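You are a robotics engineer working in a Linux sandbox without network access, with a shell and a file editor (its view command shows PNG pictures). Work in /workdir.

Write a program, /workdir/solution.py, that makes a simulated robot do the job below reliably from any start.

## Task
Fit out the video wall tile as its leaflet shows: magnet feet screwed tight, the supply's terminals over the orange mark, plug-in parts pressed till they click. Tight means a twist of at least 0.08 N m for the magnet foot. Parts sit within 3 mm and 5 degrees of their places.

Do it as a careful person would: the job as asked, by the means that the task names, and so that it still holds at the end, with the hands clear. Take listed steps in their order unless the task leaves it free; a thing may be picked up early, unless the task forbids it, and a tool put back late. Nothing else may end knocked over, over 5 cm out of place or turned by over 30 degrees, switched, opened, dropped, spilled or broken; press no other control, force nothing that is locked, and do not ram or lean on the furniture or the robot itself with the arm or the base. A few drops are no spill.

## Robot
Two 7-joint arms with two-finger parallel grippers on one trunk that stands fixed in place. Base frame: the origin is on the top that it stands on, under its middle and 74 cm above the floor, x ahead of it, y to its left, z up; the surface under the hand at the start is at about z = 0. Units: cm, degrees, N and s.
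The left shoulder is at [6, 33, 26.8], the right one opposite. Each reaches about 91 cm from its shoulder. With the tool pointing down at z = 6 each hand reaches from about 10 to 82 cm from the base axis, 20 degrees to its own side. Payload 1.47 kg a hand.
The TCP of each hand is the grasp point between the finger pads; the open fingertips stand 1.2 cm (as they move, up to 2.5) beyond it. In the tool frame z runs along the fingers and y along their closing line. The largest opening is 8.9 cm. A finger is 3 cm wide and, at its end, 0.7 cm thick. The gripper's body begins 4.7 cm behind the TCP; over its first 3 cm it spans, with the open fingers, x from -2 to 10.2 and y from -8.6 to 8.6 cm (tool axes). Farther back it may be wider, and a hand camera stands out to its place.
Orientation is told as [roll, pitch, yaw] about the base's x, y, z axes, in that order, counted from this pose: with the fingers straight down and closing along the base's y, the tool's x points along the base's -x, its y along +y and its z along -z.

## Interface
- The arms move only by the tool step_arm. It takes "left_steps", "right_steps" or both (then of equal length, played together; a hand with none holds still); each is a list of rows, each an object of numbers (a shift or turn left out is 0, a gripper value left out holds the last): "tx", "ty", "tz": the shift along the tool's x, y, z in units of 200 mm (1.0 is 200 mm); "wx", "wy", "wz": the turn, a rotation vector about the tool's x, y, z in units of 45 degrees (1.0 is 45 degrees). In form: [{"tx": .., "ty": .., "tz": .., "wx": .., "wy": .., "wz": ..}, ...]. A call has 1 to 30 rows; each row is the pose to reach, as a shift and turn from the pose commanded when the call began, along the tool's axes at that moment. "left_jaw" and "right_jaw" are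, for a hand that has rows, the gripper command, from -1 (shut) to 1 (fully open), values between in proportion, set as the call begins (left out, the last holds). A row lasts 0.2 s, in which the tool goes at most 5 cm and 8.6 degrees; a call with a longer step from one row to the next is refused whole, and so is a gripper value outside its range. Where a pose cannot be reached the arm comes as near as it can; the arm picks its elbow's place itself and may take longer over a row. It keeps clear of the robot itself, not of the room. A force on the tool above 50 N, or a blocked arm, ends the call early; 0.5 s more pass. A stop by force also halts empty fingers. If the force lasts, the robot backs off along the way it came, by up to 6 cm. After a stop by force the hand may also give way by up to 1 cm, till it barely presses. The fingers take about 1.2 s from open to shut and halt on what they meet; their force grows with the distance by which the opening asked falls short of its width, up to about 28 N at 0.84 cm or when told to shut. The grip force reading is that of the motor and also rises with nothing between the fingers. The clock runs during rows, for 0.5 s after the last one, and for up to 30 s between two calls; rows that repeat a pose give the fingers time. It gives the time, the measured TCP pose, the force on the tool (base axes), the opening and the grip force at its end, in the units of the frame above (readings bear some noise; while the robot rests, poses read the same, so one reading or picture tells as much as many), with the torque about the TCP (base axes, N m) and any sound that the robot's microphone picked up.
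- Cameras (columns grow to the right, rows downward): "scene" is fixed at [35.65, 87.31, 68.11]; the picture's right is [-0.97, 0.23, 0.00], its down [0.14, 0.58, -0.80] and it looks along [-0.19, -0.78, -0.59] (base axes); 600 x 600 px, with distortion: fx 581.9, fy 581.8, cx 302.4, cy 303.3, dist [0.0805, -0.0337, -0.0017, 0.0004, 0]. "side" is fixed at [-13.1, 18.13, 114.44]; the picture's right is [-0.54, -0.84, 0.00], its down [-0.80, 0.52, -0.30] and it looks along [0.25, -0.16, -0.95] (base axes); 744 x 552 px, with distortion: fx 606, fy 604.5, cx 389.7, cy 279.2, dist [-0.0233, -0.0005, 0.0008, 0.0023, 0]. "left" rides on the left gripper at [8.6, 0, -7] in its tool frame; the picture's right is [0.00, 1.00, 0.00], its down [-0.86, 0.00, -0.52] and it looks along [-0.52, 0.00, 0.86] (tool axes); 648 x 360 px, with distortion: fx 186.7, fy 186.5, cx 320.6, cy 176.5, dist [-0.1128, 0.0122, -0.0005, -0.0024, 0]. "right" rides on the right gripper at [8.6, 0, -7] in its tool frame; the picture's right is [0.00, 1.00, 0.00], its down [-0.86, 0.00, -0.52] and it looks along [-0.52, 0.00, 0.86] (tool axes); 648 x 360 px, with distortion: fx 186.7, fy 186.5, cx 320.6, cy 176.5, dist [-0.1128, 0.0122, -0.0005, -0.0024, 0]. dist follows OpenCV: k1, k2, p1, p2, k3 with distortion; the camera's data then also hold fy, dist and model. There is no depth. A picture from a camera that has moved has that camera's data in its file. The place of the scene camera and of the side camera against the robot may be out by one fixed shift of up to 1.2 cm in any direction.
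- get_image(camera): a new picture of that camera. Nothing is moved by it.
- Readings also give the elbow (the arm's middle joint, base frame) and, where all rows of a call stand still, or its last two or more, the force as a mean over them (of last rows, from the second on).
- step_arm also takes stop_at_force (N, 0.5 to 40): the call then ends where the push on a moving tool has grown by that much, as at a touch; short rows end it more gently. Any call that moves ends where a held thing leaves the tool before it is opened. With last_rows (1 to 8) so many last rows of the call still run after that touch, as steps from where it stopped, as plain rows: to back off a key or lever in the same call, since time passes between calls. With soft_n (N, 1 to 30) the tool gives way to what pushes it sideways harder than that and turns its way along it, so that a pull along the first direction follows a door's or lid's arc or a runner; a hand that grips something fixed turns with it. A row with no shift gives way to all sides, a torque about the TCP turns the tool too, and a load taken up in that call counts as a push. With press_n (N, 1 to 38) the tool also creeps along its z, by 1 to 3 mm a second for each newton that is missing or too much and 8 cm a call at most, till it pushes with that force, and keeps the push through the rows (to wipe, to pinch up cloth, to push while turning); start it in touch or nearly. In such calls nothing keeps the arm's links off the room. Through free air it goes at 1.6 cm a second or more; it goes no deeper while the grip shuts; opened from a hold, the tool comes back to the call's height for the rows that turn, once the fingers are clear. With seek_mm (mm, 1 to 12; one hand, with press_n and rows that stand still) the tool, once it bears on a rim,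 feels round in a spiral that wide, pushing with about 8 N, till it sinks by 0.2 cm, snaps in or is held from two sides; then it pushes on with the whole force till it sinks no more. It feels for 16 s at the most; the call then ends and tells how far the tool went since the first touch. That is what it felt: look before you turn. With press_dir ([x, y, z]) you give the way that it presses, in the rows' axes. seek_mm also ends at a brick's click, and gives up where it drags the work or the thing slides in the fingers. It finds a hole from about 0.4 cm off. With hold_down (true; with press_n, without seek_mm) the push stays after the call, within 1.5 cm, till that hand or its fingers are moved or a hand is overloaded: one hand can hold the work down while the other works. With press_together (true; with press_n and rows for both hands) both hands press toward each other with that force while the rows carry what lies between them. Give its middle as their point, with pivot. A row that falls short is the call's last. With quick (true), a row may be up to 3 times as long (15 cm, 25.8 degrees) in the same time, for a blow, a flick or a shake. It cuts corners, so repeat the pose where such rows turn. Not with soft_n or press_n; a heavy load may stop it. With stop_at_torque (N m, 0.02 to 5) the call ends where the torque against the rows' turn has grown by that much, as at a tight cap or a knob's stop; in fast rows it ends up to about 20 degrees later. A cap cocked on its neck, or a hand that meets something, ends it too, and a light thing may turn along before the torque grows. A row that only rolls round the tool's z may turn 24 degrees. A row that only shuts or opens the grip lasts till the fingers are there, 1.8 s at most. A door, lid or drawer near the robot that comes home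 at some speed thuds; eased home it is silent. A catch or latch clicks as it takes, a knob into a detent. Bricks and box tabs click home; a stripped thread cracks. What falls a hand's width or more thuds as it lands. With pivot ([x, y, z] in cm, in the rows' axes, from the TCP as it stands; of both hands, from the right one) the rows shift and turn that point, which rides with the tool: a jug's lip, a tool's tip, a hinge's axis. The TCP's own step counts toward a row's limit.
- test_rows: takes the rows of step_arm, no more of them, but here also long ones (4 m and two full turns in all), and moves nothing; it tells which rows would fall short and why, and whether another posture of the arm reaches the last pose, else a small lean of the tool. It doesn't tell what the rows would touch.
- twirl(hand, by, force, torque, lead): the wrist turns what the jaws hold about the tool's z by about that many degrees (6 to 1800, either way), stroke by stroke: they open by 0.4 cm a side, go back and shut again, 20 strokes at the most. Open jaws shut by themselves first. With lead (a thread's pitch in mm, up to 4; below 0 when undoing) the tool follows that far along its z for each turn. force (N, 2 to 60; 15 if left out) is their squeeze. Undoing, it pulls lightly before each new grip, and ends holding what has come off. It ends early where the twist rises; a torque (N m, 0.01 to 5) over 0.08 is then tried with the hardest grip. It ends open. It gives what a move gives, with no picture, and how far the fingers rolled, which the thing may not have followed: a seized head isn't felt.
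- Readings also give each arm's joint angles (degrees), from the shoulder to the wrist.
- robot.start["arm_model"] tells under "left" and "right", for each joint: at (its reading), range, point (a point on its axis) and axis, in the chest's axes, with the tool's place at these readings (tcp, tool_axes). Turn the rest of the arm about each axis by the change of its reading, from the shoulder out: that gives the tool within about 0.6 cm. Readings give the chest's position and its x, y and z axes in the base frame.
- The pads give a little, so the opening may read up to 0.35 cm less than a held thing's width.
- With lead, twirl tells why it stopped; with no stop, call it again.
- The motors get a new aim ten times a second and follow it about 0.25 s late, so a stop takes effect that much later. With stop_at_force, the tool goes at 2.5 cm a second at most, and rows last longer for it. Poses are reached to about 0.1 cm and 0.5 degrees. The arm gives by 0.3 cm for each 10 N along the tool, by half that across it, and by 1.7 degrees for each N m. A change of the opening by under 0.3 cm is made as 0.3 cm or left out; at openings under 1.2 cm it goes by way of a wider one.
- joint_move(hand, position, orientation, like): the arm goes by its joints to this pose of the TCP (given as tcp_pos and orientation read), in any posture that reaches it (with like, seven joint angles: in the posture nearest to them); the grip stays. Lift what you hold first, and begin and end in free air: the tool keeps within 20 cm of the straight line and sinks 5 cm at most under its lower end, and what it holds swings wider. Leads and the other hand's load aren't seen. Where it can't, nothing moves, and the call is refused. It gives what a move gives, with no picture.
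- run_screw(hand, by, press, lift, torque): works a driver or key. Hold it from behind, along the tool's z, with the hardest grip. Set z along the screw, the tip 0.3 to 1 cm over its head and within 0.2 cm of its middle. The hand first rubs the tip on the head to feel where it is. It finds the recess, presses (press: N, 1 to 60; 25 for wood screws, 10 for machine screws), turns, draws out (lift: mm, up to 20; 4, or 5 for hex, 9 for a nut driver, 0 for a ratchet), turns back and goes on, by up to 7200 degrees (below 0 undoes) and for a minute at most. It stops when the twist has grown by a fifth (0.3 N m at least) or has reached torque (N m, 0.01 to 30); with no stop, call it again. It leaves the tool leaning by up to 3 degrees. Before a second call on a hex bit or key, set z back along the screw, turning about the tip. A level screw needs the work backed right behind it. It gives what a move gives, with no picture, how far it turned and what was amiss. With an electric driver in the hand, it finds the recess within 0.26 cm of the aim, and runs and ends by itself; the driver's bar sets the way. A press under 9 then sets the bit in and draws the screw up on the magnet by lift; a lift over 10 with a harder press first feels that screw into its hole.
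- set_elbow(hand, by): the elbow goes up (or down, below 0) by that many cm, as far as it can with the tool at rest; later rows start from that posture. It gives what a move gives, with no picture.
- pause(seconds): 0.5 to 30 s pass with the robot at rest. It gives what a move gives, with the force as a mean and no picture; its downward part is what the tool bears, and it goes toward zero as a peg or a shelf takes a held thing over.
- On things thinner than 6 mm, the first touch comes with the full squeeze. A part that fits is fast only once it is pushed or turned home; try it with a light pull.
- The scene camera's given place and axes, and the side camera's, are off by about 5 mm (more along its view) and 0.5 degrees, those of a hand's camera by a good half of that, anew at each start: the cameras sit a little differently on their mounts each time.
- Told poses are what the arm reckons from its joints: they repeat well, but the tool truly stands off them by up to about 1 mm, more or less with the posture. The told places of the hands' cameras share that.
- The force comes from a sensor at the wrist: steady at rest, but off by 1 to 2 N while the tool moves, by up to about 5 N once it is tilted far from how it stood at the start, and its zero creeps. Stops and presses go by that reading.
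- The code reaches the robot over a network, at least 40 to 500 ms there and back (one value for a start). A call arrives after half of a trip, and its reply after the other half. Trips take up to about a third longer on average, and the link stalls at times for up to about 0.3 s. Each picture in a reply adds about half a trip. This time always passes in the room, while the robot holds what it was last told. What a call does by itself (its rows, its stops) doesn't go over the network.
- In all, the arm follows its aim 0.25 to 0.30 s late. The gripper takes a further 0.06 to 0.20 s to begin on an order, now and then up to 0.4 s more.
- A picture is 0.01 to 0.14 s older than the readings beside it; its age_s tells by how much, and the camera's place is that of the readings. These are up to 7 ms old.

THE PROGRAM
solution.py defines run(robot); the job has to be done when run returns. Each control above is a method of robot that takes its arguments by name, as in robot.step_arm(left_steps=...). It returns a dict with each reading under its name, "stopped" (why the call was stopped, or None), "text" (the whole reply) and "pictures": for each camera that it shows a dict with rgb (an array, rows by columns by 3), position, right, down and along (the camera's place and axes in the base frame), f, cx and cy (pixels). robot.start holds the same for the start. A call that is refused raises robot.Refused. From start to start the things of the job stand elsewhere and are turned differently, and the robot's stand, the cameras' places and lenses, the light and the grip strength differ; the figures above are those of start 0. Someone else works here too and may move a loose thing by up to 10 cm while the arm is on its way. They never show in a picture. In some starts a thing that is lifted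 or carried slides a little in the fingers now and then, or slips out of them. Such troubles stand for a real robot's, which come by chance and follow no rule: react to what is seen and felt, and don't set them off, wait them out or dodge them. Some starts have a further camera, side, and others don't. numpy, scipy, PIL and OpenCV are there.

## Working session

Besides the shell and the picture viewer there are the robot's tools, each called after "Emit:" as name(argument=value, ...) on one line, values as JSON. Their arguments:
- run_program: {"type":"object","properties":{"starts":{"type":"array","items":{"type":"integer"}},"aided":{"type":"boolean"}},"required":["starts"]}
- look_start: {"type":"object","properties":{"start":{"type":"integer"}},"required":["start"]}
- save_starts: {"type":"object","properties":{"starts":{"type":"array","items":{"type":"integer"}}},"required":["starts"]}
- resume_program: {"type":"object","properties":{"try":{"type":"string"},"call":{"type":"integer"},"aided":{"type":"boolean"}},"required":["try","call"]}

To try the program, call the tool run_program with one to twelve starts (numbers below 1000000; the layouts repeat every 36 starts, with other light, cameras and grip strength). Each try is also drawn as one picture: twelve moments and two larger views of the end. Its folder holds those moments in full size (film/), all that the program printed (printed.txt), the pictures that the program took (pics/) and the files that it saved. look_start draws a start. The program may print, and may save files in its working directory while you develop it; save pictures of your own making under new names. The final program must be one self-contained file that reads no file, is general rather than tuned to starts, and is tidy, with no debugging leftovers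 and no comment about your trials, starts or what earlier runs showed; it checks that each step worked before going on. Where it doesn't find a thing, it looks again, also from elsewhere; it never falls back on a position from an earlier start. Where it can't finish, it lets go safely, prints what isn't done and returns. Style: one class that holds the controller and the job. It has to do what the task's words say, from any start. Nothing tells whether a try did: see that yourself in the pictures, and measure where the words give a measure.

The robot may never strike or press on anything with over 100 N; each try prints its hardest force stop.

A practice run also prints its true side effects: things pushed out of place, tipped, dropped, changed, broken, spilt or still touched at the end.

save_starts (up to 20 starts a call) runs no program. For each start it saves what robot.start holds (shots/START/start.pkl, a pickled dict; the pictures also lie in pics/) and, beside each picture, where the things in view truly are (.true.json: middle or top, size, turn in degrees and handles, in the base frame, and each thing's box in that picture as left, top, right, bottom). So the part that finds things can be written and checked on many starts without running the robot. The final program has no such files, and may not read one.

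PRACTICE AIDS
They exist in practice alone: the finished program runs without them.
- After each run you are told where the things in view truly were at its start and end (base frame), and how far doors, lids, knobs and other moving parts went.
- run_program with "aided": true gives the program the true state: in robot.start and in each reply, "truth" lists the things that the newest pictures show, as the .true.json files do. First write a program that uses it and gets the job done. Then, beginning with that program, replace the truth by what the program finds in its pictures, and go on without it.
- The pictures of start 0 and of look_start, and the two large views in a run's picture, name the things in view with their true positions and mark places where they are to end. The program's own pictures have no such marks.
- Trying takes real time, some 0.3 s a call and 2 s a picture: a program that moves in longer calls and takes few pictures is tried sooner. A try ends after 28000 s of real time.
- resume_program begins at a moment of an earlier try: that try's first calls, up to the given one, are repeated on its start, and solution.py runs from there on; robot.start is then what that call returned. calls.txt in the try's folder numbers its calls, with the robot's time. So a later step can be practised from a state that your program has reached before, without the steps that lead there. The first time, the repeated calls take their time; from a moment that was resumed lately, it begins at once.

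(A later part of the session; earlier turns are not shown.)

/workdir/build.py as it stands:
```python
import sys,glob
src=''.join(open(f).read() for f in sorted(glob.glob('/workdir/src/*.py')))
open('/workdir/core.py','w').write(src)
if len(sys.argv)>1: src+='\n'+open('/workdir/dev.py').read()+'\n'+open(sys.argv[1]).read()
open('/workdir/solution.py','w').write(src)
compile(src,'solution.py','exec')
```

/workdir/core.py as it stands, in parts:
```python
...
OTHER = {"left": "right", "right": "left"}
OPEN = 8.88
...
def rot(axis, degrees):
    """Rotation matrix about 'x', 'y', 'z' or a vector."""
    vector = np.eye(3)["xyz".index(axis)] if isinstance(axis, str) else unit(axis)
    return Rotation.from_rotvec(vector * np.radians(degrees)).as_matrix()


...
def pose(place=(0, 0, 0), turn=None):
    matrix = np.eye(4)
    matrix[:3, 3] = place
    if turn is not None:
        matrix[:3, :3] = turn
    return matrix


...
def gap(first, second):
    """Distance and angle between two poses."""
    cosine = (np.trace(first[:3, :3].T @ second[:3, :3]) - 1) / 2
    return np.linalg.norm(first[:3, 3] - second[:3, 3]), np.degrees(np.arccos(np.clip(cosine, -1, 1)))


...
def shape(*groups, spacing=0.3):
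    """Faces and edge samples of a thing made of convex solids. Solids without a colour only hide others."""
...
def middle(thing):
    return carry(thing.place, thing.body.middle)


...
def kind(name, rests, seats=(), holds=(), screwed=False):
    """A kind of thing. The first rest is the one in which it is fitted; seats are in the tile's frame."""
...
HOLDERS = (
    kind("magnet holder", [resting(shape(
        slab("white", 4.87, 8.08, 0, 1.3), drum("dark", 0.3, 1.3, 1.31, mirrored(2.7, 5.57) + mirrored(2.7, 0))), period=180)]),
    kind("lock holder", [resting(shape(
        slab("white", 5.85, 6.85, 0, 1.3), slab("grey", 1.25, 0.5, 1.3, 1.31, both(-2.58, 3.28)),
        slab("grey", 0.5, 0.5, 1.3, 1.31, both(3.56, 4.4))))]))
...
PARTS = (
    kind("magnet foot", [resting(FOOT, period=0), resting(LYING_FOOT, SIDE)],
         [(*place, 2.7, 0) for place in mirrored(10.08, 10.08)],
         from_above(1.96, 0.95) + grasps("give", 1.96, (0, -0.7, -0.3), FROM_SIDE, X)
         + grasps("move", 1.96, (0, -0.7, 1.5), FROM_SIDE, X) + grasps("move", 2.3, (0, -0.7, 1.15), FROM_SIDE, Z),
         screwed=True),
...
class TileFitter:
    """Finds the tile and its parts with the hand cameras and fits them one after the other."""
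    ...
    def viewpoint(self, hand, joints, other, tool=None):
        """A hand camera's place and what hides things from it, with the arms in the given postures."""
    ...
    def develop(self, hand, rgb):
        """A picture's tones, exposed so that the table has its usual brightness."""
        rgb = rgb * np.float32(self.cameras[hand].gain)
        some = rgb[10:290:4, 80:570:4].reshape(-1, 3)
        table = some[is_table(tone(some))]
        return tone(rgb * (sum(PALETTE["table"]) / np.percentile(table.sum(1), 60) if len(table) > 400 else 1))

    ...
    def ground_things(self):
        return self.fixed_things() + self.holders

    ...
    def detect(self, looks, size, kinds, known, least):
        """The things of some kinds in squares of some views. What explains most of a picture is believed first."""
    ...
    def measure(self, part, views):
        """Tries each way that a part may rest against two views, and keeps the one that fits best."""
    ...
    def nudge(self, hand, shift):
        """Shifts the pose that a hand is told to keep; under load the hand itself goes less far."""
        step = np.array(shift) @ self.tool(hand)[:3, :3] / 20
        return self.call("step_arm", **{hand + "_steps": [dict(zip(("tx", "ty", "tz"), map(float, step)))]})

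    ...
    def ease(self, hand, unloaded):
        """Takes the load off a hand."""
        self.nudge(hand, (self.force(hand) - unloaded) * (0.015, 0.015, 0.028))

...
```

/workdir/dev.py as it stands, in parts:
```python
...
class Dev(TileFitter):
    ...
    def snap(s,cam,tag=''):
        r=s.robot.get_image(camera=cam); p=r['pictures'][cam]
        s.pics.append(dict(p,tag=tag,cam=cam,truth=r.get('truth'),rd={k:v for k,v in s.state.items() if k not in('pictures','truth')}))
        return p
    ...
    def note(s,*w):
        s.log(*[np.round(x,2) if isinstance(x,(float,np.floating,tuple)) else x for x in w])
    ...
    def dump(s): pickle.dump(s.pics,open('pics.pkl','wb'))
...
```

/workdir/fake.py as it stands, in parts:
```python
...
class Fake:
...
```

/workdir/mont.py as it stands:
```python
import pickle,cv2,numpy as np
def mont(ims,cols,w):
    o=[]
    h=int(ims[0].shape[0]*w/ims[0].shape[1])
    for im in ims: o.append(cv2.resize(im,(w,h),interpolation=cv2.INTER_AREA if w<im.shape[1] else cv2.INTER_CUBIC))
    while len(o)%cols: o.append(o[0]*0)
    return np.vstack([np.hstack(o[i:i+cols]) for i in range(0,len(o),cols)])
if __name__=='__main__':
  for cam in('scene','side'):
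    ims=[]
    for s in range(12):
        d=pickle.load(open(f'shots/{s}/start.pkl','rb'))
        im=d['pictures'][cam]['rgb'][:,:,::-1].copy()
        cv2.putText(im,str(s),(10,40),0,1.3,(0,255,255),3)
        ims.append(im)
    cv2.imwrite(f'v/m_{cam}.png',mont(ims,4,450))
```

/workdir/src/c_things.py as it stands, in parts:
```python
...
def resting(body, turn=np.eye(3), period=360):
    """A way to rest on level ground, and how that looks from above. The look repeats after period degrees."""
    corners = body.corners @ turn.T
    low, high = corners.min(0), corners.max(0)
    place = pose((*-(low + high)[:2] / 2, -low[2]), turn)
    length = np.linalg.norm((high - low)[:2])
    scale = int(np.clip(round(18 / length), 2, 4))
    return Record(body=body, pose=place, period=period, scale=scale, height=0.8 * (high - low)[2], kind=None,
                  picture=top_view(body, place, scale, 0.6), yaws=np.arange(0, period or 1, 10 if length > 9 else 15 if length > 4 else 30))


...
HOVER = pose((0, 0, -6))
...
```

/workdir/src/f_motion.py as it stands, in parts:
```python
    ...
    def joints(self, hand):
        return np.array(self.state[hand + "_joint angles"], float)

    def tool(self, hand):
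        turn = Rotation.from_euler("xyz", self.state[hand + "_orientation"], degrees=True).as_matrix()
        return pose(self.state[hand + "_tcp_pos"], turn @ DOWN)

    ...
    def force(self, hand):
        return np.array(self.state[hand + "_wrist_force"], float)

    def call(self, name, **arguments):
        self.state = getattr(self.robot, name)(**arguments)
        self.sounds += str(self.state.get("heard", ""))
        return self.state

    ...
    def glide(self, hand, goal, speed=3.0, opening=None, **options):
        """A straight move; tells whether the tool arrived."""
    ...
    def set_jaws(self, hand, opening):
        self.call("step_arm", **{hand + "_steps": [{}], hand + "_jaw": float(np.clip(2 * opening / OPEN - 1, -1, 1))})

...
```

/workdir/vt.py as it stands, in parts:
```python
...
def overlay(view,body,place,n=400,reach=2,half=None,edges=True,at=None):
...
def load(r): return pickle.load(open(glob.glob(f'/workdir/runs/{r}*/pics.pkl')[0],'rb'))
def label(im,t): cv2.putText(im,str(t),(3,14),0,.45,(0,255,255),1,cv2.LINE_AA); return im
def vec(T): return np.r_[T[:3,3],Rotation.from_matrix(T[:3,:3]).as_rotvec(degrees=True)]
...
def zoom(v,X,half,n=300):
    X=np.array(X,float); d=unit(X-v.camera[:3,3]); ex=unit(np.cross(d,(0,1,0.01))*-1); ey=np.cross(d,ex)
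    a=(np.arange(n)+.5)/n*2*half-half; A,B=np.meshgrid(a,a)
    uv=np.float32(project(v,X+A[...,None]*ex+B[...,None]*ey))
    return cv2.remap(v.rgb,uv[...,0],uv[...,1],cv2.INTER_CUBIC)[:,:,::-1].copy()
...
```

```bash
cd /workdir && wc runs/014_start0/log.txt && grep -v "^\[[0-9]*\] pic" runs/014_start0/log.txt | cut -c1-230 | head -150
```

```text
  489  5730 33916 runs/014_start0/log.txt
[81] measured magnet foot True [ 8.25 16.21  1.15] [np.float64(1.69), np.float64(0.94), np.float64(0.99), np.float64(1.0), np.float64(1.03), np.float64(0.97), np.float64(0.96), np.float64(0.98), np.float64(0.99), np.float64(1.0), 
[88] take right fit 1.96 3.46 [0.01 0.  ] 0.85 [ 8.25 16.21  1.15]
[102] in hand [-0.09 -0.    0.09] 1.17 0.78
[102] tile [0.09 0.09 0.02] 0.14 0.73
[106]   > step_arm r stop_at_force=3 tcp [41.59  6.27  6.67] F [ 0.8  0.4 -2.8] mean None M [-0.07  0.06 -0.01] w 1.96 | stopped in row 12 (right hand): changed by as much as was asked 
[106] touch 0.39 [ 0.02 -0.07] [ 0.8  0.1 -2.2] 
[170]   > twirl r by=1500 force=15 torque=0.12 lead=0.7 tcp [41.59  6.14  6.44] F [-0.1 -0.1 -0.4] mean [0.03, -0.2, -0.43] M [ 0.   -0.03  0.  ] w 2.97 |  {'fingers rolled': 1130.0, 'strokes': 7}
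[229]   > twirl r by=1500 force=15 torque=0.12 lead=0.7 tcp [41.61  6.09  6.36] F [ 0.1  0.1 -0.4] mean [0.14, 0.16, -0.42] M [-0.01  0.01  0.  ] w 2.97 |  {'fingers rolled': 900.0, 'strokes': 6}
[263]   > twirl r by=1500 force=15 torque=0.12 lead=0.7 tcp [41.61  6.09  6.3 ] F [-0.1  0.  -0.6] mean [-0.12, -0.07, -0.58] M [ 0.   -0.01  0.02] w 2.97 | the twist at the wrist rose to the torque asked for {'fingers rolled': 20
[263] screwed [ 0.04 -0.25  0.02]
[276] measured magnet foot True [54.48 21.31  1.15] [np.float64(1.7), np.float64(0.97), np.float64(0.98), np.float64(1.09), np.float64(1.03), np.float64(1.12), np.float64(1.12), np.float64(0.97), np.float64(1.01), np.float64(0.99)
[298] take left move 1.96 3.46 [0.06 0.  ] 0.91 [54.48 21.31  1.15]
[324]   > step_arm l stop_at_force=3 tcp [ 11.56 -20.     3.84] F [-0.2 -0.4  0.2] mean None M [ 0.07  0.01 -0.01] w 1.99 | stopped in row 16 (left hand): changed by as much as was asked 
[336] measured magnet foot True [ 11.97 -19.95   1.15] [np.float64(1.72), np.float64(1.08), np.float64(1.0), np.float64(1.0), np.float64(1.12), np.float64(1.09), np.float64(0.99), np.float64(1.0), np.float64(1.05), np.float64(1.04
[342] take left fit 1.96 3.46 [0.05 0.  ] 0.85 [ 11.97 -19.95   1.15]
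[356] in hand [-0.14 -0.03  0.16] 0.64 0.84
[356] tile [ 0.24 -0.15 -0.12] 0.79 0.78
[361]   > step_arm l stop_at_force=3 tcp [ 41.62 -14.25   6.63] F [ 0.7 -0.8 -2.4] mean None M [0.06 0.07 0.02] w 1.96 | stopped in row 14 (left hand): changed by as much as was asked 
[361] touch 0.28 [-0.06  0.07] [ 0.7 -0.6 -1.7] 
[422]   > twirl l by=1500 force=15 torque=0.12 lead=0.7 tcp [ 41.7  -14.15   6.51] F [-0.2 -0.5 -0.4] mean [0.06, -0.43, -0.33] M [ 0.06  0.02 -0.01] w 2.97 |  {'fingers rolled': 1050.0, 'strokes': 7}
[482]   > twirl l by=1500 force=15 torque=0.12 lead=0.7 tcp [ 41.64 -14.07   6.33] F [ 0.  -0.4 -0.5] mean [0.14, -0.5, -0.53] M [0.04 0.06 0.01] w 2.97 |  {'fingers rolled': 900.0, 'strokes': 6}
[514]   > twirl l by=1500 force=15 torque=0.12 lead=0.7 tcp [ 41.7  -14.11   6.28] F [ 0.3 -0.4 -0.7] mean [0.33, -0.49, -0.66] M [0.04 0.1  0.03] w 2.97 | the twist at the wrist rose to the torque asked for {'fingers rolled': 183
[514] screwed [ 0.02  0.21 -0.07]
[526] measured magnet foot True [13.18 16.2   1.15] [np.float64(1.74), np.float64(0.93), np.float64(0.99), np.float64(1.04), np.float64(0.95), np.float64(0.91), np.float64(0.94), np.float64(0.95), np.float64(1.01), np.float64(1.05
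[548] take right fit 1.96 3.46 [0.06 0.  ] 0.8 [13.18 16.2   1.15]
[562] in hand [-0.3  -0.    0.08] 2.82 0.79
[562] tile [ 0.11 -0.07  0.01] 0.06 0.81
[567]   > step_arm r stop_at_force=3 tcp [21.34  6.04  6.66] F [-0.5 -0.7 -0.5] mean None M [ 0.06 -0.11  0.01] w 1.96 | stopped in row 12 (right hand): changed by as much as was asked 
[567] touch 0.38 [0.04 0.01] [ 0.1 -0.7  0.9] 
[630]   > twirl r by=1500 force=15 torque=0.12 lead=0.7 tcp [21.42  6.1   6.37] F [-0.6 -0.4 -1.1] mean [-0.64, -0.56, -1.16] M [ 0.04 -0.08 -0.01] w 2.97 |  {'fingers rolled': 1180.0, 'strokes': 7}
[692]   > twirl r by=1500 force=15 torque=0.12 lead=0.7 tcp [21.43  6.02  6.1 ] F [-0.3 -0.6 -1. ] mean [-0.36, -0.15, -1.14] M [ 0.08 -0.04 -0.01] w 3.08 |  {'fingers rolled': 890.0, 'strokes': 6}
[714]   > twirl r by=1500 force=15 torque=0.12 lead=0.7 tcp [21.46  6.04  6.06] F [-0.4 -0.9 -0.7] mean [-0.36, -0.75, -0.69] M [ 0.11 -0.06 -0.01] w 3.05 | the twist at the wrist rose to the torque asked for {'fingers rolled': 63
[714] screwed [ 0.16  0.01 -0.22]
[725] measured magnet foot True [29.78 23.02  1.15] [np.float64(1.5), np.float64(0.91), np.float64(0.76), np.float64(0.84), np.float64(0.88), np.float64(0.83), np.float64(0.88), np.float64(0.82), np.float64(0.92), np.float64(0.8),
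[731] take right move 1.96 2.86 [0.08 0.  ] 0.62 [29.78 23.02  1.15]
[748]   > step_arm r stop_at_force=3 tcp [ 48.58 -32.94   3.43] F [-0.3 -0.7 -0.6] mean None M [ 0.08 -0.06  0.  ] w 1.96 | stopped in row 17 (right hand): changed by as much as was asked 
[757] measured magnet foot True [ 48.07 -31.99   1.15] [np.float64(1.69), np.float64(0.93), np.float64(1.0), np.float64(0.73), np.float64(0.88), np.float64(0.94), np.float64(0.9), np.float64(0.91), np.float64(0.95), np.float64(0.9
[761] take right fit 1.96 3.46 [0.04 0.  ] 0.85 [ 48.07 -31.99   1.15]
[774] in hand [ 0.07  0.02 -0.09] 0.35 0.31
[774] tile [ 0.15 -0.06 -0.01] 0.5 0.84
[778]   > step_arm r stop_at_force=3 tcp [ 21.32 -14.1    6.59] F [-0.6 -1.4 -0.7] mean None M [ 0.06  0.   -0.02] w 1.96 | stopped in row 11 (right hand): changed by as much as was asked 
[778] touch 0.5 [-0.05  0.  ] [-0.1 -0.7  0.8] 
[839]   > twirl r by=1500 force=15 torque=0.12 lead=0.7 tcp [ 21.4  -14.18   6.47] F [-0.4 -0.8 -1. ] mean [-0.59, -0.7, -0.92] M [ 0.11 -0.06  0.  ] w 2.97 |  {'fingers rolled': 1030.0, 'strokes': 7}
[899]   > twirl r by=1500 force=15 torque=0.12 lead=0.7 tcp [ 21.37 -14.17   6.34] F [-0.8 -0.8 -0.6] mean [-0.6, -0.93, -1.25] M [ 0.1  -0.12 -0.01] w 2.97 |  {'fingers rolled': 900.0, 'strokes': 6}
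[932]   > twirl r by=1500 force=15 torque=0.12 lead=0.7 tcp [ 21.36 -14.17   6.28] F [-0.6 -0.8 -1. ] mean [-0.61, -0.77, -0.74] M [ 0.12 -0.09 -0.01] w 2.97 | the twist at the wrist rose to the torque asked for {'fingers rolled':
[932] screwed [-0.01 -0.07  0.19]
[944] measured hub board True [ 60.4  -36.86   0.85] [np.float64(1.41), np.float64(0.36)] 0.56 1.41
[953] take right fit 4.6 6.1 [0.06 0.6 ] 0.72 [ 60.4  -36.86   0.85]
[971] in hand [-0.04 -0.02  0.05] 0.34 0.48
[971] tile [ 0.01 -0.05 -0.01] 0.4 0.75
[976]   > step_arm r stop_at_force=3 tcp [32.86 -4.02  5.19] F [-0.6 -0.5  0.1] mean None M [ 0.04 -0.11  0.  ] w 4.59 | stopped in row 17 (right hand): changed by as much as was asked 
[976] touch 0.18 [ 0.04 -0.01] [-0.3 -0.1  1.3] 
[976]    push [32.86 -4.02  5.19] [-0.3 -0.1  1.3] 
[977]    push [32.85 -4.    5.18] [ 0.4 -0.8  4.8] 
[978]    push [32.88 -3.98  5.17] [-2.9 -2.9 10.7] 
[979]    push [32.88 -3.98  5.16] [-2.6 -3.  14.2] 
[980]    push [32.89 -3.97  5.16] [-3.8 -4.5 18.8] 
[980]    push [32.88 -3.98  5.14] [-2.6 -4.1 19.8] 
[981]    push [32.88 -3.98  5.14] [-2.5 -3.9 19.7] 
[982]   > step_arm r tcp [32.85 -4.01  5.06] F [-2.6 -2.9 18.4] mean None M [-0.13  0.09 -0.14] w 4.59 |  {'heard': 'snap'}
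[982]    push [32.85 -4.01  5.06] [-2.3 -2.5 19.6] snap
[983] pushed [0.03 0.   0.06] [2.5 2.4 6.7] snap
[994] measured receiving card True [ 38.5  -48.56   0.76] [np.float64(1.69), np.float64(0.65)] 0.8 1.69
[1002] take right fit 3.0 4.5 [0.11 0.02] 0.74 [ 38.5  -48.56   0.76]
[1017] in hand [-0.06 -0.01  0.1 ] 2.14 0.76
[1017] tile [ 0.02 -0.07 -0.04] 0.48 0.61
[1021]   > step_arm r stop_at_force=3 tcp [32.83 -4.07  7.28] F [-0.3 -0.1  0.1] mean None M [ 0.01 -0.05  0.01] w 3.0 | stopped in row 11 (right hand): changed by as much as was asked 
[1021] touch 0.67 [-0.    0.05] [0.2 0.3 0.9] 
[1039]   > step_arm r press_n=9 seek_mm=4 tcp [32.95 -4.05  6.98] F [-7.5  6.5  8.8] mean [-1.21, 0.05, 7.21] M [0.22 0.1  0.24] w 3.0 |  {'the right tool went since the first touch': [0.1, -0.03, -0.19]}
[1039] seek [0.12 0.07 0.37] [-7.   6.9  9.6] 
[1039]    push [32.95 -4.05  6.98] [-7.   6.9  9.6] 
[1039]    push [32.95 -4.04  6.98] [-6.6  3.8 12.1] 
[1040]    push [32.95 -4.04  6.98] [-6.4  1.4 16.5] 
[1041]    push [32.95 -4.05  6.97] [-6.  -0.8 20.8] 
[1042] pushed [0.1  0.07 0.36] [0.8 3.8 5.6] 
[1051]   > step_arm r stop_at_force=3 tcp [32.8  -4.06  7.58] F [-0.4 -0.6  0.1] mean None M [ 0.03 -0.03  0.  ] w 0.0 | stopped in row 15 (right hand): changed by as much as was asked 
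[1051] top [-0.02 -0.01  0.36] [0.2 0.  0.4]
[1051]    push [32.8  -4.06  7.58] [0.2 0.  0.4] 
[1052]    push [32.82 -4.03  7.58] [-1.2 -1.4  4.6] 
[1053]    push [32.83 -4.03  7.57] [-2.8 -3.2  9.6] 
[1054]    push [32.83 -4.03  7.57] [-4.2 -3.2 13.6] 
[1055]    push [32.82 -4.03  7.57] [-3.4 -3.4 16.8] 
[1056]    push [32.83 -4.03  7.56] [-5.1 -5.1 21.5] 
[1056]    push [32.82 -4.05  7.55] [-4.4 -5.6 24.6] 
[1057]    push [32.82 -4.06  7.54] [-6.3 -7.7 29.6] 
[1058]    push [32.82 -4.07  7.53] [-6.4 -6.7 31. ] 
[1059]    push [32.83 -4.07  7.55] [-5.7 -6.9 34.2] 
[1060]    push [32.82 -4.08  7.53] [-4.9 -7.4 37.4] 
[1060]    push [32.82 -4.1   7.52] [-6.2 -7.3 41.5] 
[1061]    push [32.81 -4.12  7.5 ] [-6.6 -6.2 42.9] 
[1062]    push [32.79 -4.13  7.46] [-4.9 -5.4 43.6] 
[1063]    push [32.79 -4.13  7.46] [-5.6 -6.2 46.2] 
[1064]   > step_arm r tcp [32.55 -4.4   7.43] F [-0.2  0.1 -0.2] mean None M [-0.02 -0.03  0.  ] w 0.0 | stopped in row 1 (right hand): passed its limit at 50 N (the readings are from after the stop) 
[1064] pressed [-0.27 -0.35  0.21] [0.4 0.7 0.1] 
[1074] measured hub cover True [ 27.78 -31.09   1.5 ] [np.float64(1.74), np.float64(0.36)] 1.68 1.86
[1090] hop off left None [ -3.    3.4  13.7  68.6   2.   80.8 -44.3] [ 10.6    3.54  -0.77  68.2    3.28  81.04 -44.85]
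[1096] take left fit 5.8 7.3 [0.14 0.65] 0.93 [ 27.78 -31.09   1.5 ]
[1111] in hand [ 0.1   0.01 -0.07] 0.04 0.84
[1111] tile [ 0.21 -0.07 -0.03] 0.52 0.79
[1116]   > step_arm l stop_at_force=3 tcp [33.05 -3.95  5.71] F [-1.1 -0.9  0.4] mean None M [-0.01 -0.05  0.06] w 5.85 | stopped in row 18 (left hand): changed by as much as was asked 
[1116] touch -0.02 [0.04 0.  ] [-0.1 -0.1  1.1] 
[1116]    push [33.05 -3.95  5.71] [-0.1 -0.1  1.1] 
[1117]    push [33.05 -3.96  5.71] [-1.4  1.6  5.1] 
[1118]    push [33.05 -3.96  5.71] [-2.9  1.7  9.3] 
[1119]    push [33.05 -3.96  5.7 ] [-3.8  3.7 13.9] 
[1120]    push [33.05 -3.97  5.7 ] [-4.2  4.7 17.1] 
[1121]    push [33.04 -3.98  5.7 ] [-3.5  3.4 17.6] 
[1121]    push [33.04 -3.99  5.7 ] [-3.7  4.2 19.5] 
[1122]    push [33.04 -4.    5.69] [-3.   4.1 21.1] 
[1123] pushed [-0.01  0.01 -0.04] [ 1.  -1.8  6.5] 
[1133]   > step_arm l stop_at_force=3 tcp [33.01 -4.08  7.84] F [-1.  -0.9  0.3] mean None M [ 0.09 -0.11  0.02] w 0.0 | stopped in row 19 (left hand): changed by as much as was asked 
[1133] top [ 0.01 -0.03 -0.05] [ 0.2 -0.1  0.4]
[1133]    push [33.01 -4.08  7.84] [ 0.2 -0.1  0.4] 
[1134]    push [33.02 -4.09  7.83] [-0.7  1.5  4.2] 
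[1135]    push [33.03 -4.1   7.83] [-2.4  1.5  8.2] 
[1136]    push [33.03 -4.1   7.82] [-2.2  2.7 11.9] 
[1137]    push [33.03 -4.11  7.81] [-3.3  4.4 16.1] 
[1138]    push [33.02 -4.12  7.81] [-3.4  4.  19. ] 
[1138]    push [33.03 -4.14  7.78] [-5.   5.9 26.3] 
[1139]    push [33.03 -4.14  7.77] [-3.4  3.8 23.7] 
[1140]    push [33.02 -4.14  7.77] [-3.1  4.6 27.1] 
[1141]    push [33.02 -4.14  7.77] [-4.7  4.7 30.7] 
[1142]    push [33.02 -4.14  7.76] [-4.   5.4 34.3] 
[1142]    push [33.02 -4.15  7.76] [-3.8  5.2 37.1] 
[1143]    push [33.02 -4.15  7.76] [-5.   6.6 41.2] 
[1144]    push [33.01 -4.15  7.76] [-4.2  5.2 41.9] 
[1145]    push [33.01 -4.15  7.75] [-5.5  7.  46.1] 
[1146] pressed [-0.07  0.01 -0.1 ] [ 3.5 -5.1 17.6] 
[1150] hop off left None [ 64.3  -0.5  23.3 138.3   7.9  35.8 -38.5] [ 87.61  -0.63  -0.   138.62   7.38  35.46 -38.15]
[1153] hop off left None [ 62.5   0.2  23.1 143.3  44.3  33.3 -11.1] [ 85.93   0.16  -0.11 143.28  44.15  33.1  -11.01]
[1154] measured power supply True [  3.51 -16.71   1.45] [np.float64(1.62), np.float64(0.3), np.float64(1.33), np.float64(0.29)] 1.86 1.59
[1160] hop off left None [ 61.4  -3.2  26.5 120.5  32.3  44.1  80.1] [ 75.98  -3.03  12.27 120.69  30.98  43.63  81.07]
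[1160] refused left [  3.51 -16.71   9.84] [ 92.86  15.19  -0.   120.66   0.    44.14 146.83] it found no way there; nothing moved
[1163] take left fit 4.4 5.9 [0.13 0.33] 0.79 [  3.51 -16.71   1.45]
[1176]   > joint_move l tcp [ 12.19 -13.96  15.19] F [ 0.2 -0.5 -0.1] mean None M [0.04 0.03 0.04] w 1.15 | stopped (left hand): the held thing left the tool 
[1176] hop off left stopped (left hand): the held thing left the tool; the commanded pose is now the measured one [ 79.8   5.9   2.8 123.1  -0.4  51.   90.5] [ 61.36  -0.24  -0.   136.14   0.    44.1  -28.65]
[1181] in hand [-0.1 -0.1 -0.1] 2.34 0.25
[1181] tile [ 0.24 -0.12 -0.04] 0.66 0.81
[1187] touch -0.33 [-0.05 -0.05] [-0.5 -0.2  0. ] 
[1187]    push [26.29 -4.1   5.81] [-0.5 -0.2  0. ] 
[1188]    push [26.26 -4.08  5.61] [-0.4 -0.2  0.2] 
[1188]    push [26.28 -4.09  5.41] [-0.4 -0.3 -0.1] 
[1189]    push [26.29 -4.08  5.18] [-0.2 -0.1  0.1] 
[1190]    push [26.26 -4.06  5.06] [-0.1 -0.1  0. ] 
[1191]    push [26.27 -4.09  4.88] [-0.4  0.   1.7] 
[1192]    push [26.27 -4.09  4.88] [-1.1  1.5  5.1] 
[1193]    push [26.27 -4.1   4.87] [-2.6  3.2 10.1] 
[1193]    push [26.27 -4.1   4.87] [-1.9  2.9 13.1] 
[1194]    push [26.27 -4.1   4.87] [-2.9  4.5 17.8] 
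[1195]    push [26.27 -4.11  4.87] [-4.3  6.4 22.5] 
```

View /workdir/runs/014_start0/film.png

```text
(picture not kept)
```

```bash
cd /workdir && grep -v "^\[[0-9]*\] pic" runs/014_start0/log.txt | sed -n '150,$p' | grep -v "changed by as much\|measured\|hop off" | awk '/   push/{l=$0; if(/snap/)print p"\n"l; p=l; next}{print}' | cut -c1-200; grep -n "joint_move\|step_arm" runs/014_start0/calls.txt | awk -F: '$1>0' | sed -n '1,3p' | cut -c1-200
```

```text
[1196] pushed [-0.07 -0.04 -1.26] [ 0.2 -0.8  7.1] 
[1207] top [ 0.02  0.04 -0.37] [ 0.2  0.4 -0.4]
[1221] pressed [ 0.02  0.07 -2.44] [-0.4 -1.7  8.2] 
[1244] take right fit 2.6 4.1 [0.07 0.  ] 0.84 [ 39.3  -37.22   1.4 ]
[1261] in hand [-0.17 -0.    0.19] 1.66 0.79
[1261] tile [ 0.13 -0.08  0.  ] 0.18 0.84
[1265] touch 0.39 [0.13 0.  ] [ 0.4 -0.8 -0.6] 
[1273] pushed [ 0.17 -0.07 -0.06] [1.2 1.6 6.9] 
[1283] top [0.   0.08 0.11] [0.1 0.2 0.4]
[1290]   > step_arm r tcp [21.35  0.66  7.86] F [-2.4 -8.9 31.5] mean None M [-0.25  0.34  0.02] w 0.0 |  {'heard': 'snap'}
[1289]    push [21.29  0.72  7.94] [-2.3 -5.8 26.8] 
[1290]    push [21.35  0.66  7.86] [-1.9 -8.3 31.9] snap
[1290] pressed [ 0.    0.1  -0.01] [1.9 3.6 8.8] snap
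[1310] take left fit 2.6 4.1 [0.15 0.  ] 0.92 [ 39.95 -26.68   1.4 ]
[1323] in hand [ 0.01 -0.01  0.25] 0.0 0.57
[1323] tile [ 0.11 -0.18  0.06] 0.45 0.91
[1328] touch 0.22 [-0.06  0.01] [0.1 0.1 0.7] 
[1335] pushed [-0.04  0.13  0.21] [ 0.8 -2.5  7.6] 
[1344] top [ 0.04 -0.07  0.07] [-0.1  0.2  0.5]
[1352]   > step_arm l tcp [21.37 -8.93  7.8 ] F [-4.4  8.5 32.5] mean None M [ 0.24 -0.1   0.  ] w 0.0 |  {'heard': 'snap'}
[1351]    push [21.41 -9.05  7.88] [-1.5  4.7 27.1] 
[1352]    push [21.37 -8.93  7.8 ] [-2.7  8.5 32.7] snap
[1352] pressed [ 0.05 -0.14 -0.07] [ 2.5 -3.8 11.1] snap
[1369] take left give 5.3 6.8 [0.19 0.81] 0.88 [45.99 33.69  0.8 ]
[1391] meet [ 0.42 11.39] 0.74 [ 0.34 -0.21 -0.13]
[1409] in hand [-0.03 -0.07  0.25] 5.43 0.73
[1409] tile [ 0.07 -0.1  -0.  ] 0.3 0.91
[1410]   > step_arm r tcp [31.76  6.14  7.89] F [-0.8 -0.5 -0.5] mean None M [ 0.07 -0.12 -0.01] w 0.0 | stopped in row 2 (right hand): the held thing left the tool 
[1412] touch 1.0 [0.03 0.  ] [ 0.1 -0.3  1.1] 
[1430]   > step_arm r press_n=9 seek_mm=4 tcp [32.28  5.92  7.31] F [-1.3 -0.7  0.7] mean [0.56, -1.66, 7.38] M [ 0.02 -0.12 -0.02] w 0.0 | stopped in row 3 (right hand): passed its limit at 50 N (the
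[1430] seek [ 0.49 -0.21  0.93] [-0.5 -0.2  1.2] 
[1437] pushed [ 0.67 -0.21  0.85] [1.3 1.5 8.8] 
[1447] top [0.09 0.02 0.18] [-0.1  0.1  1.3]
[1456]   > step_arm r tcp [31.49  6.1   7.19] F [-6.3 -7.4 35.8] mean None M [-0.11 -0.46 -0.09] w 0.0 |  {'heard': 'snap'}
[1455]    push [31.57  6.15  7.23] [-5.8 -6.1 35. ] 
[1456]    push [31.49  6.1   7.19] [-5.6 -6.7 36.7] snap
[1457] pressed [0.02 0.03 0.07] [ 2.2  4.5 13.8] snap
[1475] take right move 5.3 6.8 [0.18 5.95] 0.76 [12.4   1.17  0.8 ]
[1480] side lock: the fingers did not get hold of it
[1504] take left move 5.3 6.8 [0.23 0.42] 0.8 [13.33 -4.71  0.77]
[1509] side lock: the fingers did not get hold of it
[1533] take right move 2.08 3.58 [0.02 0.53] 0.9 [13.34 -4.72  0.8 ]
[1564] side lock: no way to take it to its seat
[1575] take right give 5.3 6.8 [0.09 1.33] 0.83 [ 7.86 11.99  0.8 ]
[1600] meet [0.11 1.64] 0.88 [-0.04  0.08 -0.06]
[1620] in hand [-0.09  0.03  0.29] 0.11 0.85
[1620] tile [ 0.16  0.01 -0.06] 0.61 0.88
[1625] touch -0.11 [ 0.15 -0.02] [ 3.  -2.3 -2.1] 
[1630]   > step_arm l tcp [ 31.56 -14.17   6.05] F [-3.1  4.9 14.8] mean None M [ 0.09 -0.29  0.07] w 1.6 |  {'heard': 'snap'}
[1629]    push [ 31.58 -14.19   6.17] [-0.8  4.  13. ] 
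[1630]    push [ 31.56 -14.17   6.05] [-1.8  4.9 15.3] snap
[1631] pushed [ 0.12 -0.01 -0.38] [ 0.3 -0.7  6.4] snap
[1665] take right move 2.9 4.4 [0.11 1.26] 0.93 [10.49 24.25  0.62]
[1700] take right give 0.54 2.04 [0.15 0.6 ] 0.91 [9.71 8.02 0.62]
[1723] meet [0.2  2.26] 0.94 [ 0.01 -0.17 -0.11]
[1740] in hand [-0.13 -0.   -0.1 ] 1.4 0.5
[1740] tile [ 0.29  0.18 -0.07] 0.26 0.63
[1744] touch 0.79 [ 0.01 -0.07] [-0.1 -0.1  0.2] 
[1753]   > step_arm l press_n=9 seek_mm=4 tcp [41.92 -9.35  6.62] F [-1.2  0.6 -0.5] mean [-3.3, 1.43, 7.04] M [-0.06 -0.16  0.02] w 1.29 | stopped in row 3 (left hand): it sank and bears again, or is
[1753] seek [-0.41 -0.25  0.58] [0.2 0.2 0.1] 
[1763] pushed [-0.42 -0.46  0.16] [ 3.  -4.7  9.1] 
[1772] top [ 0.02 -0.02  0.39] [0.2 0.1 0.6]
[1786] pressed [ 1.55 -1.11 -0.31] [11.  -8.8 17.1] 
[1816] take right move 2.9 4.4 [0.04 0.41] 0.91 [17.14 34.79  0.62]
[1832]   > joint_move r tcp [12.58 15.86  9.33] F [-0.9 -0.4 -0.3] mean None M [ 0.04 -0.12 -0.03] w 0.0 | stopped (right hand): the held thing left the tool 
[1854] take right fit 1.24 2.74 [0.06 0.  ] 0.82 [13.36 17.5   1.45]
[1867] in hand [-0.07 -0.02 -0.08] 0.62 0.64
[1867] tile [ 0.03 -0.07 -0.05] 0.07 0.62
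[1871] touch 0.93 [-0.02 -0.01] [-0.4 -0.3  0.4] 
[1888]   > step_arm r press_n=9 seek_mm=4 tcp [42.13  1.15  6.34] F [-3.   4.1  6. ] mean [-1.32, -0.67, 7.16] M [ 0.14  0.08 -0.02] w 1.29 |  {'the right tool went since the first touch': [0.06, -0.0
[1888] seek [ 0.03 -0.07  0.28] [-2.9  4.2  6.5] 
[1890]   > step_arm r tcp [42.14  1.17  5.99] F [-3.2  2.9 10.4] mean None M [ 0.09  0.07 -0.02] w 1.29 |  {'heard': 'snap'}
[1890]    push [42.13  1.15  6.32] [-4.7  1.4 14. ] 
[1890]    push [42.14  1.17  5.99] [-3.1  3.  10.9] snap
[1891] pushed [ 0.04 -0.05 -0.07] [-0.1  3.   6.2] snap
[1922] take left give 1.24 2.74 [0.03 0.57] 0.82 [33.98 34.18  0.7 ]
[1946] meet [0.23 1.32] 0.75 [ 0.06  0.03 -0.22]
[1961] in hand [-0.21 -0.03  0.2 ] 1.4 0.72
[1961] tile [ 0.13  0.02 -0.04] 0.13 0.79
[1965] touch 0.48 [ 0.01 -0.09] [ 0.1 -0.3  0.3] 
[1974] pushed [ 0.02 -0.09 -0.3 ] [1.1 0.6 7.9] 
[1984] top [0.03 0.01 0.16] [0.2 0.4 0.7]
[1990]   > step_arm r tcp [38.52 -3.93  9.28] F [-5.3 -3.7 22.6] mean None M [-0.38  0.09 -0.08] w 0.0 |  {'heard': 'snap'}
[1989]    push [38.55 -3.91  9.37] [-5.  -4.3 23.1] 
[1990]    push [38.52 -3.93  9.28] [-5.1 -3.1 23.2] snap
[1991] pressed [0.03 0.02 0.04] [1.  1.3 9.6] snap
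1:1 3.9 s joint_move
2:2 5.4 s joint_move
5:5 8.5 s joint_move
```

```bash
cd /workdir && grep "^\[14[78][0-9]\]\|^\[150[0-9]\]" runs/014_start0/log.txt | cut -c1-220; grep -n " 104[0-9]\.[0-9] s\| 105[01]\.[0-9] s\| 10[12][0-9]\.[0-9] s" runs/014_start0/calls.txt | cut -d: -f2 | tr '\n' ';'; grep "pic" runs/014_start0/log.txt | awk '{printf "%s%s:%s%s ",$1,$3,$4,$5}'; cat exp_common.py | head -40
```

```text
[1475] pic 63 take r
[1475] take right move 5.3 6.8 [0.18 5.95] 0.76 [12.4   1.17  0.8 ]
[1479]   > step_arm r stop_at_force=5 tcp [12.72  1.22  3.82] F [-1.2 -0.2  0.8] mean None M [ 0.08 -0.19 -0.03] w 6.8 | stopped in row 12 (right hand): changed by as much as was asked 
[1480] side lock: the fingers did not get hold of it
[1485] pic 64 examine r
[1489] pic 65 examine r
[1489] measured side lock False [13.33 -4.71  0.77] [np.float64(1.38), np.float64(0.35), np.float64(1.68), np.float64(0.45), np.float64(0.87), np.float64(0.47)] 0.0 1.82
[1504] pic 66 take l
[1504] take left move 5.3 6.8 [0.23 0.42] 0.8 [13.33 -4.71  0.77]
[1508]   > step_arm l stop_at_force=5 tcp [12.57 -4.68  3.35] F [-2.3  0.4  0.5] mean None M [-0.03 -0.21  0.01] w 6.8 | stopped in row 13 (left hand): changed by as much as was asked 
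[1509] side lock: the fingers did not get hold of it
253 1010.7 s step_arm;254 1013.5 s joint_move;255 1015.5 s joint_move;256 1016.3 s step_arm;257 1017.4 s pause;258 1017.5 s get_image;259 1018.6 s step_arm;260 1021.4 s step_arm;263 1040.2 s step_arm;264 1041.0 s step_arm;265 1041.9 s step_arm;266 1043.5 s step_arm;267 1045.1 s step_arm;268 1046.5 s step_arm;269 1047.7 s step_arm;270 1051.2 s step_arm;[6]0:find_tiler [10]1:find_tiler [15]2:surveyr [18]3:surveyr [22]4:surveyr [28]5:surveyr [31]6:surveyr [37]7:surveyr [49]8:surveyl [76]9:examiner [81]10:examiner [88]11:taker [102]12:sightr [270]13:examiner [276]14:examiner [298]15:takel [330]16:examinel [336]17:examinel [342]18:takel [356]19:sightl [521]20:examinel [526]21:examinel [548]22:taker [562]23:sightr [721]24:examiner [725]25:examiner [731]26:taker [753]27:examiner [757]28:examiner [761]29:taker [774]30:sightr [940]31:examiner [944]32:examiner [953]33:taker [971]34:sightr [990]35:examiner [994]36:examiner [1002]37:taker [1017]38:sightr [1069]39:examiner [1074]40:examiner [1096]41:takel [1111]42:sightl [1151]43:examinel [1154]44:examinel [1163]45:takel [1181]46:sightl [1226]47:examinel [1230]48:examinel [1244]49:taker [1261]50:sightr [1295]51:examiner [1299]52:examiner [1310]53:takel [1323]54:sightl [1358]55:examinel [1362]56:examinel [1369]57:takel [1388]58:hand_overr [1391]59:hand_overr [1409]60:sightr [1460]61:examiner [1466]62:examiner [1475]63:taker [1485]64:examiner [1489]65:examiner [1504]66:takel [1515]67:examinel [1520]68:examinel [1533]69:taker [1560]70:examiner [1564]71:examiner [1567]72:examiner [1570]73:examiner [1575]74:taker [1598]75:hand_overl [1600]76:hand_overl [1620]77:sightl [1650]78:examiner [1656]79:examiner [1665]80:taker [1691]81:examiner [1696]82:examiner [1700]83:taker [1721]84:hand_overl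 [1723]85:hand_overl [1740]86:sightl [1803]87:examiner [1809]88:examiner [1816]89:taker [1845]90:examiner [1849]91:examiner [1854]92:taker [1867]93:sightr [1898]94:examiner [1904]95:examiner [1922]96:takel [1943]97:hand_overr [1946]98:hand_overr [1961]99:sightr class J(Dev):
    def obstacles(s):
        T=flat(31.5,-4,0,0)
        return [block(np.eye(4),(-99,-200,-9),(200,200,0)),block(T,(36.5,-200,0),(50,200,200)),block(T,(-14,-14,0),(14,14,5.5)),
                block(T@pose((15.5,0,0),rot('y',30)),(0,-22,0),(12,22,31)),block(T,(-20,58,0),(40,120,26))]
    def park(s,h): pass
    def best(s,h,x,y,z,yaws):
        Ts=np.array([down(x,y,z,a) for a in yaws]); q,ok=s.postures(h,Ts)
        c=s.clearance(h,q,s.obstacles(),4)
        sc=s.strain(q)+100*~ok+100*(c<0)
        return yaws[int(np.argmin(sc))]
    def pick(s,h,x,y,yaws,w,tip):
        z=tip+tip_depth(w); a=s.best(h,x,y,z+3,yaws)
        s.set_jaws(h,w+1.6)
        s.goto(h,down(x,y,z+8,a)); s.glide(h,down(x,y,z,a),1.5); s.call('pause',seconds=.5); s.snap(h,'pre'); s.set_jaws(h,0)
        s.log('grip',s.width(h),s.state[h+'_gripper_force'],s.force(h),s.tool(h)[:3,3]-(x,y,z))
        s.glide(h,down(x,y,z+9,a),2); s.snap(h,'held')
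    def put(s,h,u,v,yaws,w,tip,bottom,n=12):
        x,y=31.5+u,-4+v; z=bottom+tip+tip_depth(w); a=s.best(h,x,y,z+3,yaws)
        s.goto(h,down(x,y,z+7,a)); s.glide(h,down(x,y,z+1.4,a),1.5); s.snap(h,'above')
        s.verbose=True
        s.log('expect z',z)
        s.glide(h,down(x,y,z-.3,a),.15,stop_at_force=3)
        r=s.call('step_arm',**{h+'_steps':[{}]*6},press_n=n,seek_mm=4); print(r['text'][:900])
        s.snap(h,'in'); s.verbose=False
        return x,y,z,a
    def away(s,h,w):
        s.set_jaws(h,w+.8); s.glide(h,pose((0,0,9))@s.tool(h),2); s.snap(h,'after')
```

```bash
cd /workdir && cat >> vt.py <<'EOF'
K={k.name:k for k in PARTS+HOLDERS}
def views(run,start):
    """a fitter and views of all pictures of a full run, each with the calibration of its time"""
    from fake import Fake
    P=pickle.load(open(glob.glob(f'/workdir/runs/{run}_start{start}')[0]+'/pics.pkl','rb')); k=TileFitter(Fake(start%36)); V=[]
    for p in P:
        k.state=p['rd']; h=p['cam']
        if 'mount' in p: k.cameras[h].mount,k.cameras[h].gain,k.tile,k.leaflet=p['mount'],p['gain'],p['tile'],p['leaflet']
        v=k.viewpoint(h,k.joints(h),k.joints(OTHER[h]),k.tool(h)); v.focal=np.array([p['f'],p['fy']]); v.centre=np.array([p['cx'],p['cy']]); v.lens=p['dist']
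        v.rgb=np.clip(p['rgb']*k.cameras[h].gain,0,255).astype(np.uint8); v.tones=k.develop(h,cv2.GaussianBlur(np.float32(p['rgb']),(0,0),.5)); v.tag=p['tag']; v.truth=p['truth']; v.rd=p['rd']; v.p=p
        th=lambda L:[Record(kind=K[n],body=K[n].body,place=T) for n,T in L]
        v.fitted,v.holders=th(p.get('fitted',[])),th(p.get('holders',[])); V.append(v)
    return k,V
def save(ims,cols,w=None): cv2.imwrite('/workdir/v/a.png',mont(ims,cols,w or ims[0].shape[1]))
EOF
cat > t13.py <<'EOF'
from vt import *
k,V=views('014',0)
ims=[label(zoom(V[i],(13,-1.5,.8),9,300),i) for i in (2,5,61,62,63,64,65,66)]
ims+=[label(zoom(V[i],(32.9,-4,4),6,300),i) for i in (38,39,40,41)]
save(ims,4)
EOF
export OMP_NUM_THREADS=1 OPENBLAS_NUM_THREADS=1; python3 t13.py
```

```text
(no output)
```

View /workdir/v/a.png

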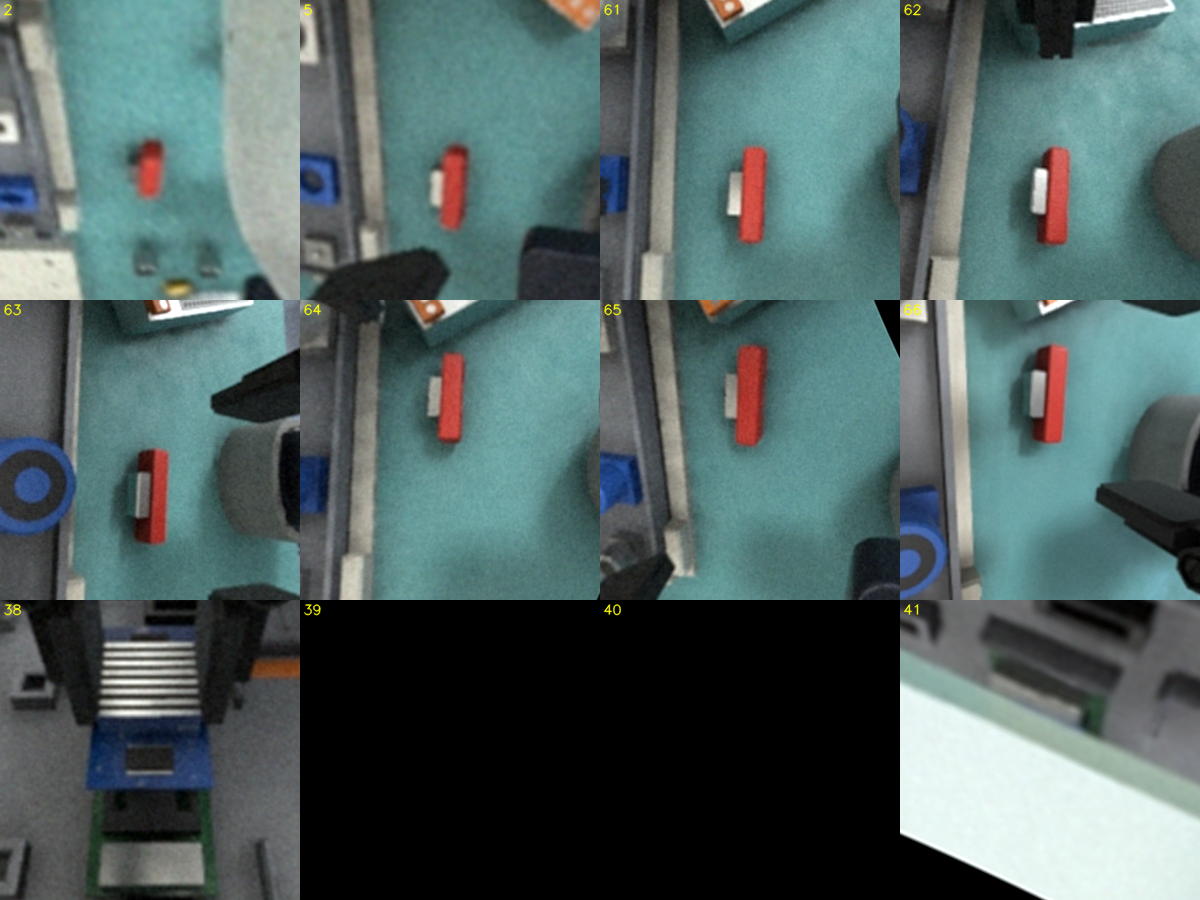

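```bash
cd /workdir && grep "^\[1466\]" runs/014_start0/log.txt | sed 's/np.float64//g'; cat > t13.py <<'EOF'
from vt import *
k,V=views('014',0)
k.note=lambda *w:print(*w)
k.fitted,k.holders=V[61].fitted,V[61].holders
f=k.detect([(V[61],np.array((13.2,1.1,.8)))],30,PARTS,k.ground_things(),.55)
for t in f: print(t.kind.name,t.rest is t.kind.rests[0],middle(t),vec(t.place)[3:],t.like,t.score)
t=[t for t in f if t.kind.name=='side lock'][0]
k.measure(t,[V[61],V[62]]); print(vec(t.place))
save([overlay(V[i],t.body,t.place,330) for i in(61,62,63)],3)
EOF
export OMP_NUM_THREADS=1 OPENBLAS_NUM_THREADS=1; python3 t13.py | sed 's/np.float64//g'
```

```text
[1466] pic 62 examine r
[1466] measured side lock False [12.4   1.17  0.8 ] [(1.03), (0.33), (1.39), (0.38), (0.92), (0.42)] 2.28 1.38
side lock False [12.4   1.15  0.8 ] [70.76 66.93 66.93] 0.7756129415494932 0.9752871
locating pin False [ 14.09 -10.77   0.62] [69.23 69.36 69.36] 0.5726620071779492 0.655467
magnet foot False [17.72  7.6   3.11] [ 68.67 -70.23 -70.23] 0.5547597064716671 0.7123478
measured side lock False [12.4   1.17  0.8 ] [(1.11), (0.36), (1.39), (0.38), (0.95), (0.42)] 2.2587756137726256 1.3778106272352437
[11.37  1.23  0.8  70.83 66.81 66.81]
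```

View /workdir/v/a.png

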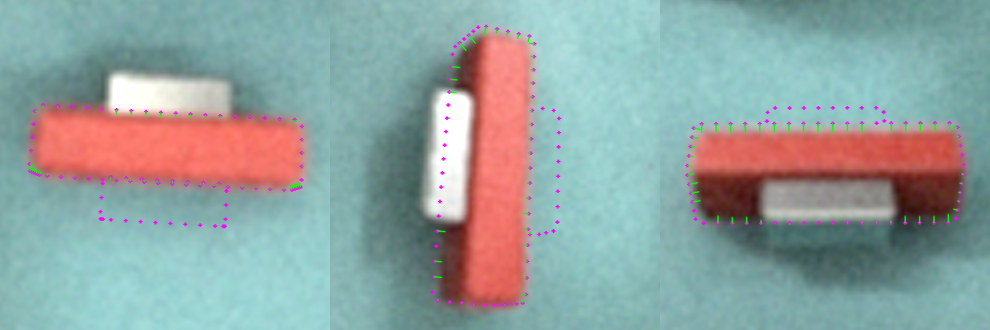

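```bash
cd /workdir && python3 - <<'EOF'
p='/workdir/src/c_things.py'; s=open(p).read()
s=s.replace('''    place = pose((*-(low + high)[:2] / 2, -low[2]), turn)
''','''    bulk = turn @ np.mean(max(body.boxes, key=lambda box: np.prod(box[1] - box[0])), axis=0)
    place = pose((*-bulk[:2], -low[2]), turn)
''')
open(p,'w').write(s)
EOF
export OMP_NUM_THREADS=1 OPENBLAS_NUM_THREADS=1; python3 t13.py | sed 's/np.float64//g'
cat > job2.py <<'EOF'
def run(robot):
    print(sorted(k for k in robot.start if not k.startswith(('left','right'))))
    s=Dev(robot); h='right'; s.verbose=True
    z=s.force(h); T=s.tool(h)
    s.call('step_arm',right_steps=[{}]*15,press_n=20,soft_n=2)
    s.call('step_arm',right_steps=[{}]*15,press_n=38,soft_n=2)
    s.verbose=False
    for i in range(14):
        f=s.force(h)-z; s.note(s.tool(h)[:3,3],f,np.array(s.state['right_moment']),gap(s.tool(h),T)[1])
        if s.sounds: break
        if s.nudge(h,(*.025*f[:2],-min(.03*(47-f[2]),.2)))['stopped']: break
    s.ease(h,z)
    s.glide(h,T@HOVER); s.set_jaws(h,OPEN)
    p=s.snap(h); print([(t['name'],t['centre'],t['foot_top_z'],t['tilt']) for t in s.pics[-1]['truth'] if 'card' in t['name'] or 'board' in t['name']])
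    s.glide(h,pose((0,0,1))@T@pose(turn=rot('y',25))@HOVER); s.snap(h)
    s.dump()
EOF
python3 build.py job2.py
```

```text
side lock False [13.2   1.11  0.8 ] [ 67.77 -71.59 -71.59] 0.924792624024819 0.97159314
locating pin False [ 14.09 -10.77   0.62] [69.23 69.36 69.36] 0.5726620071779492 0.655467
magnet foot False [18.33  8.27  1.64] [ 68.27 -70.84 -70.84] 0.6210261432274737 0.63702536
measured side lock False [13.21  1.11  0.8 ] [(1.31), (0.34), (1.58), (0.49), (1.39), (0.42)] 2.3699147137561276 1.5872023194115952
[ 14.25   1.05   0.8   67.62 -71.81 -71.81]
```

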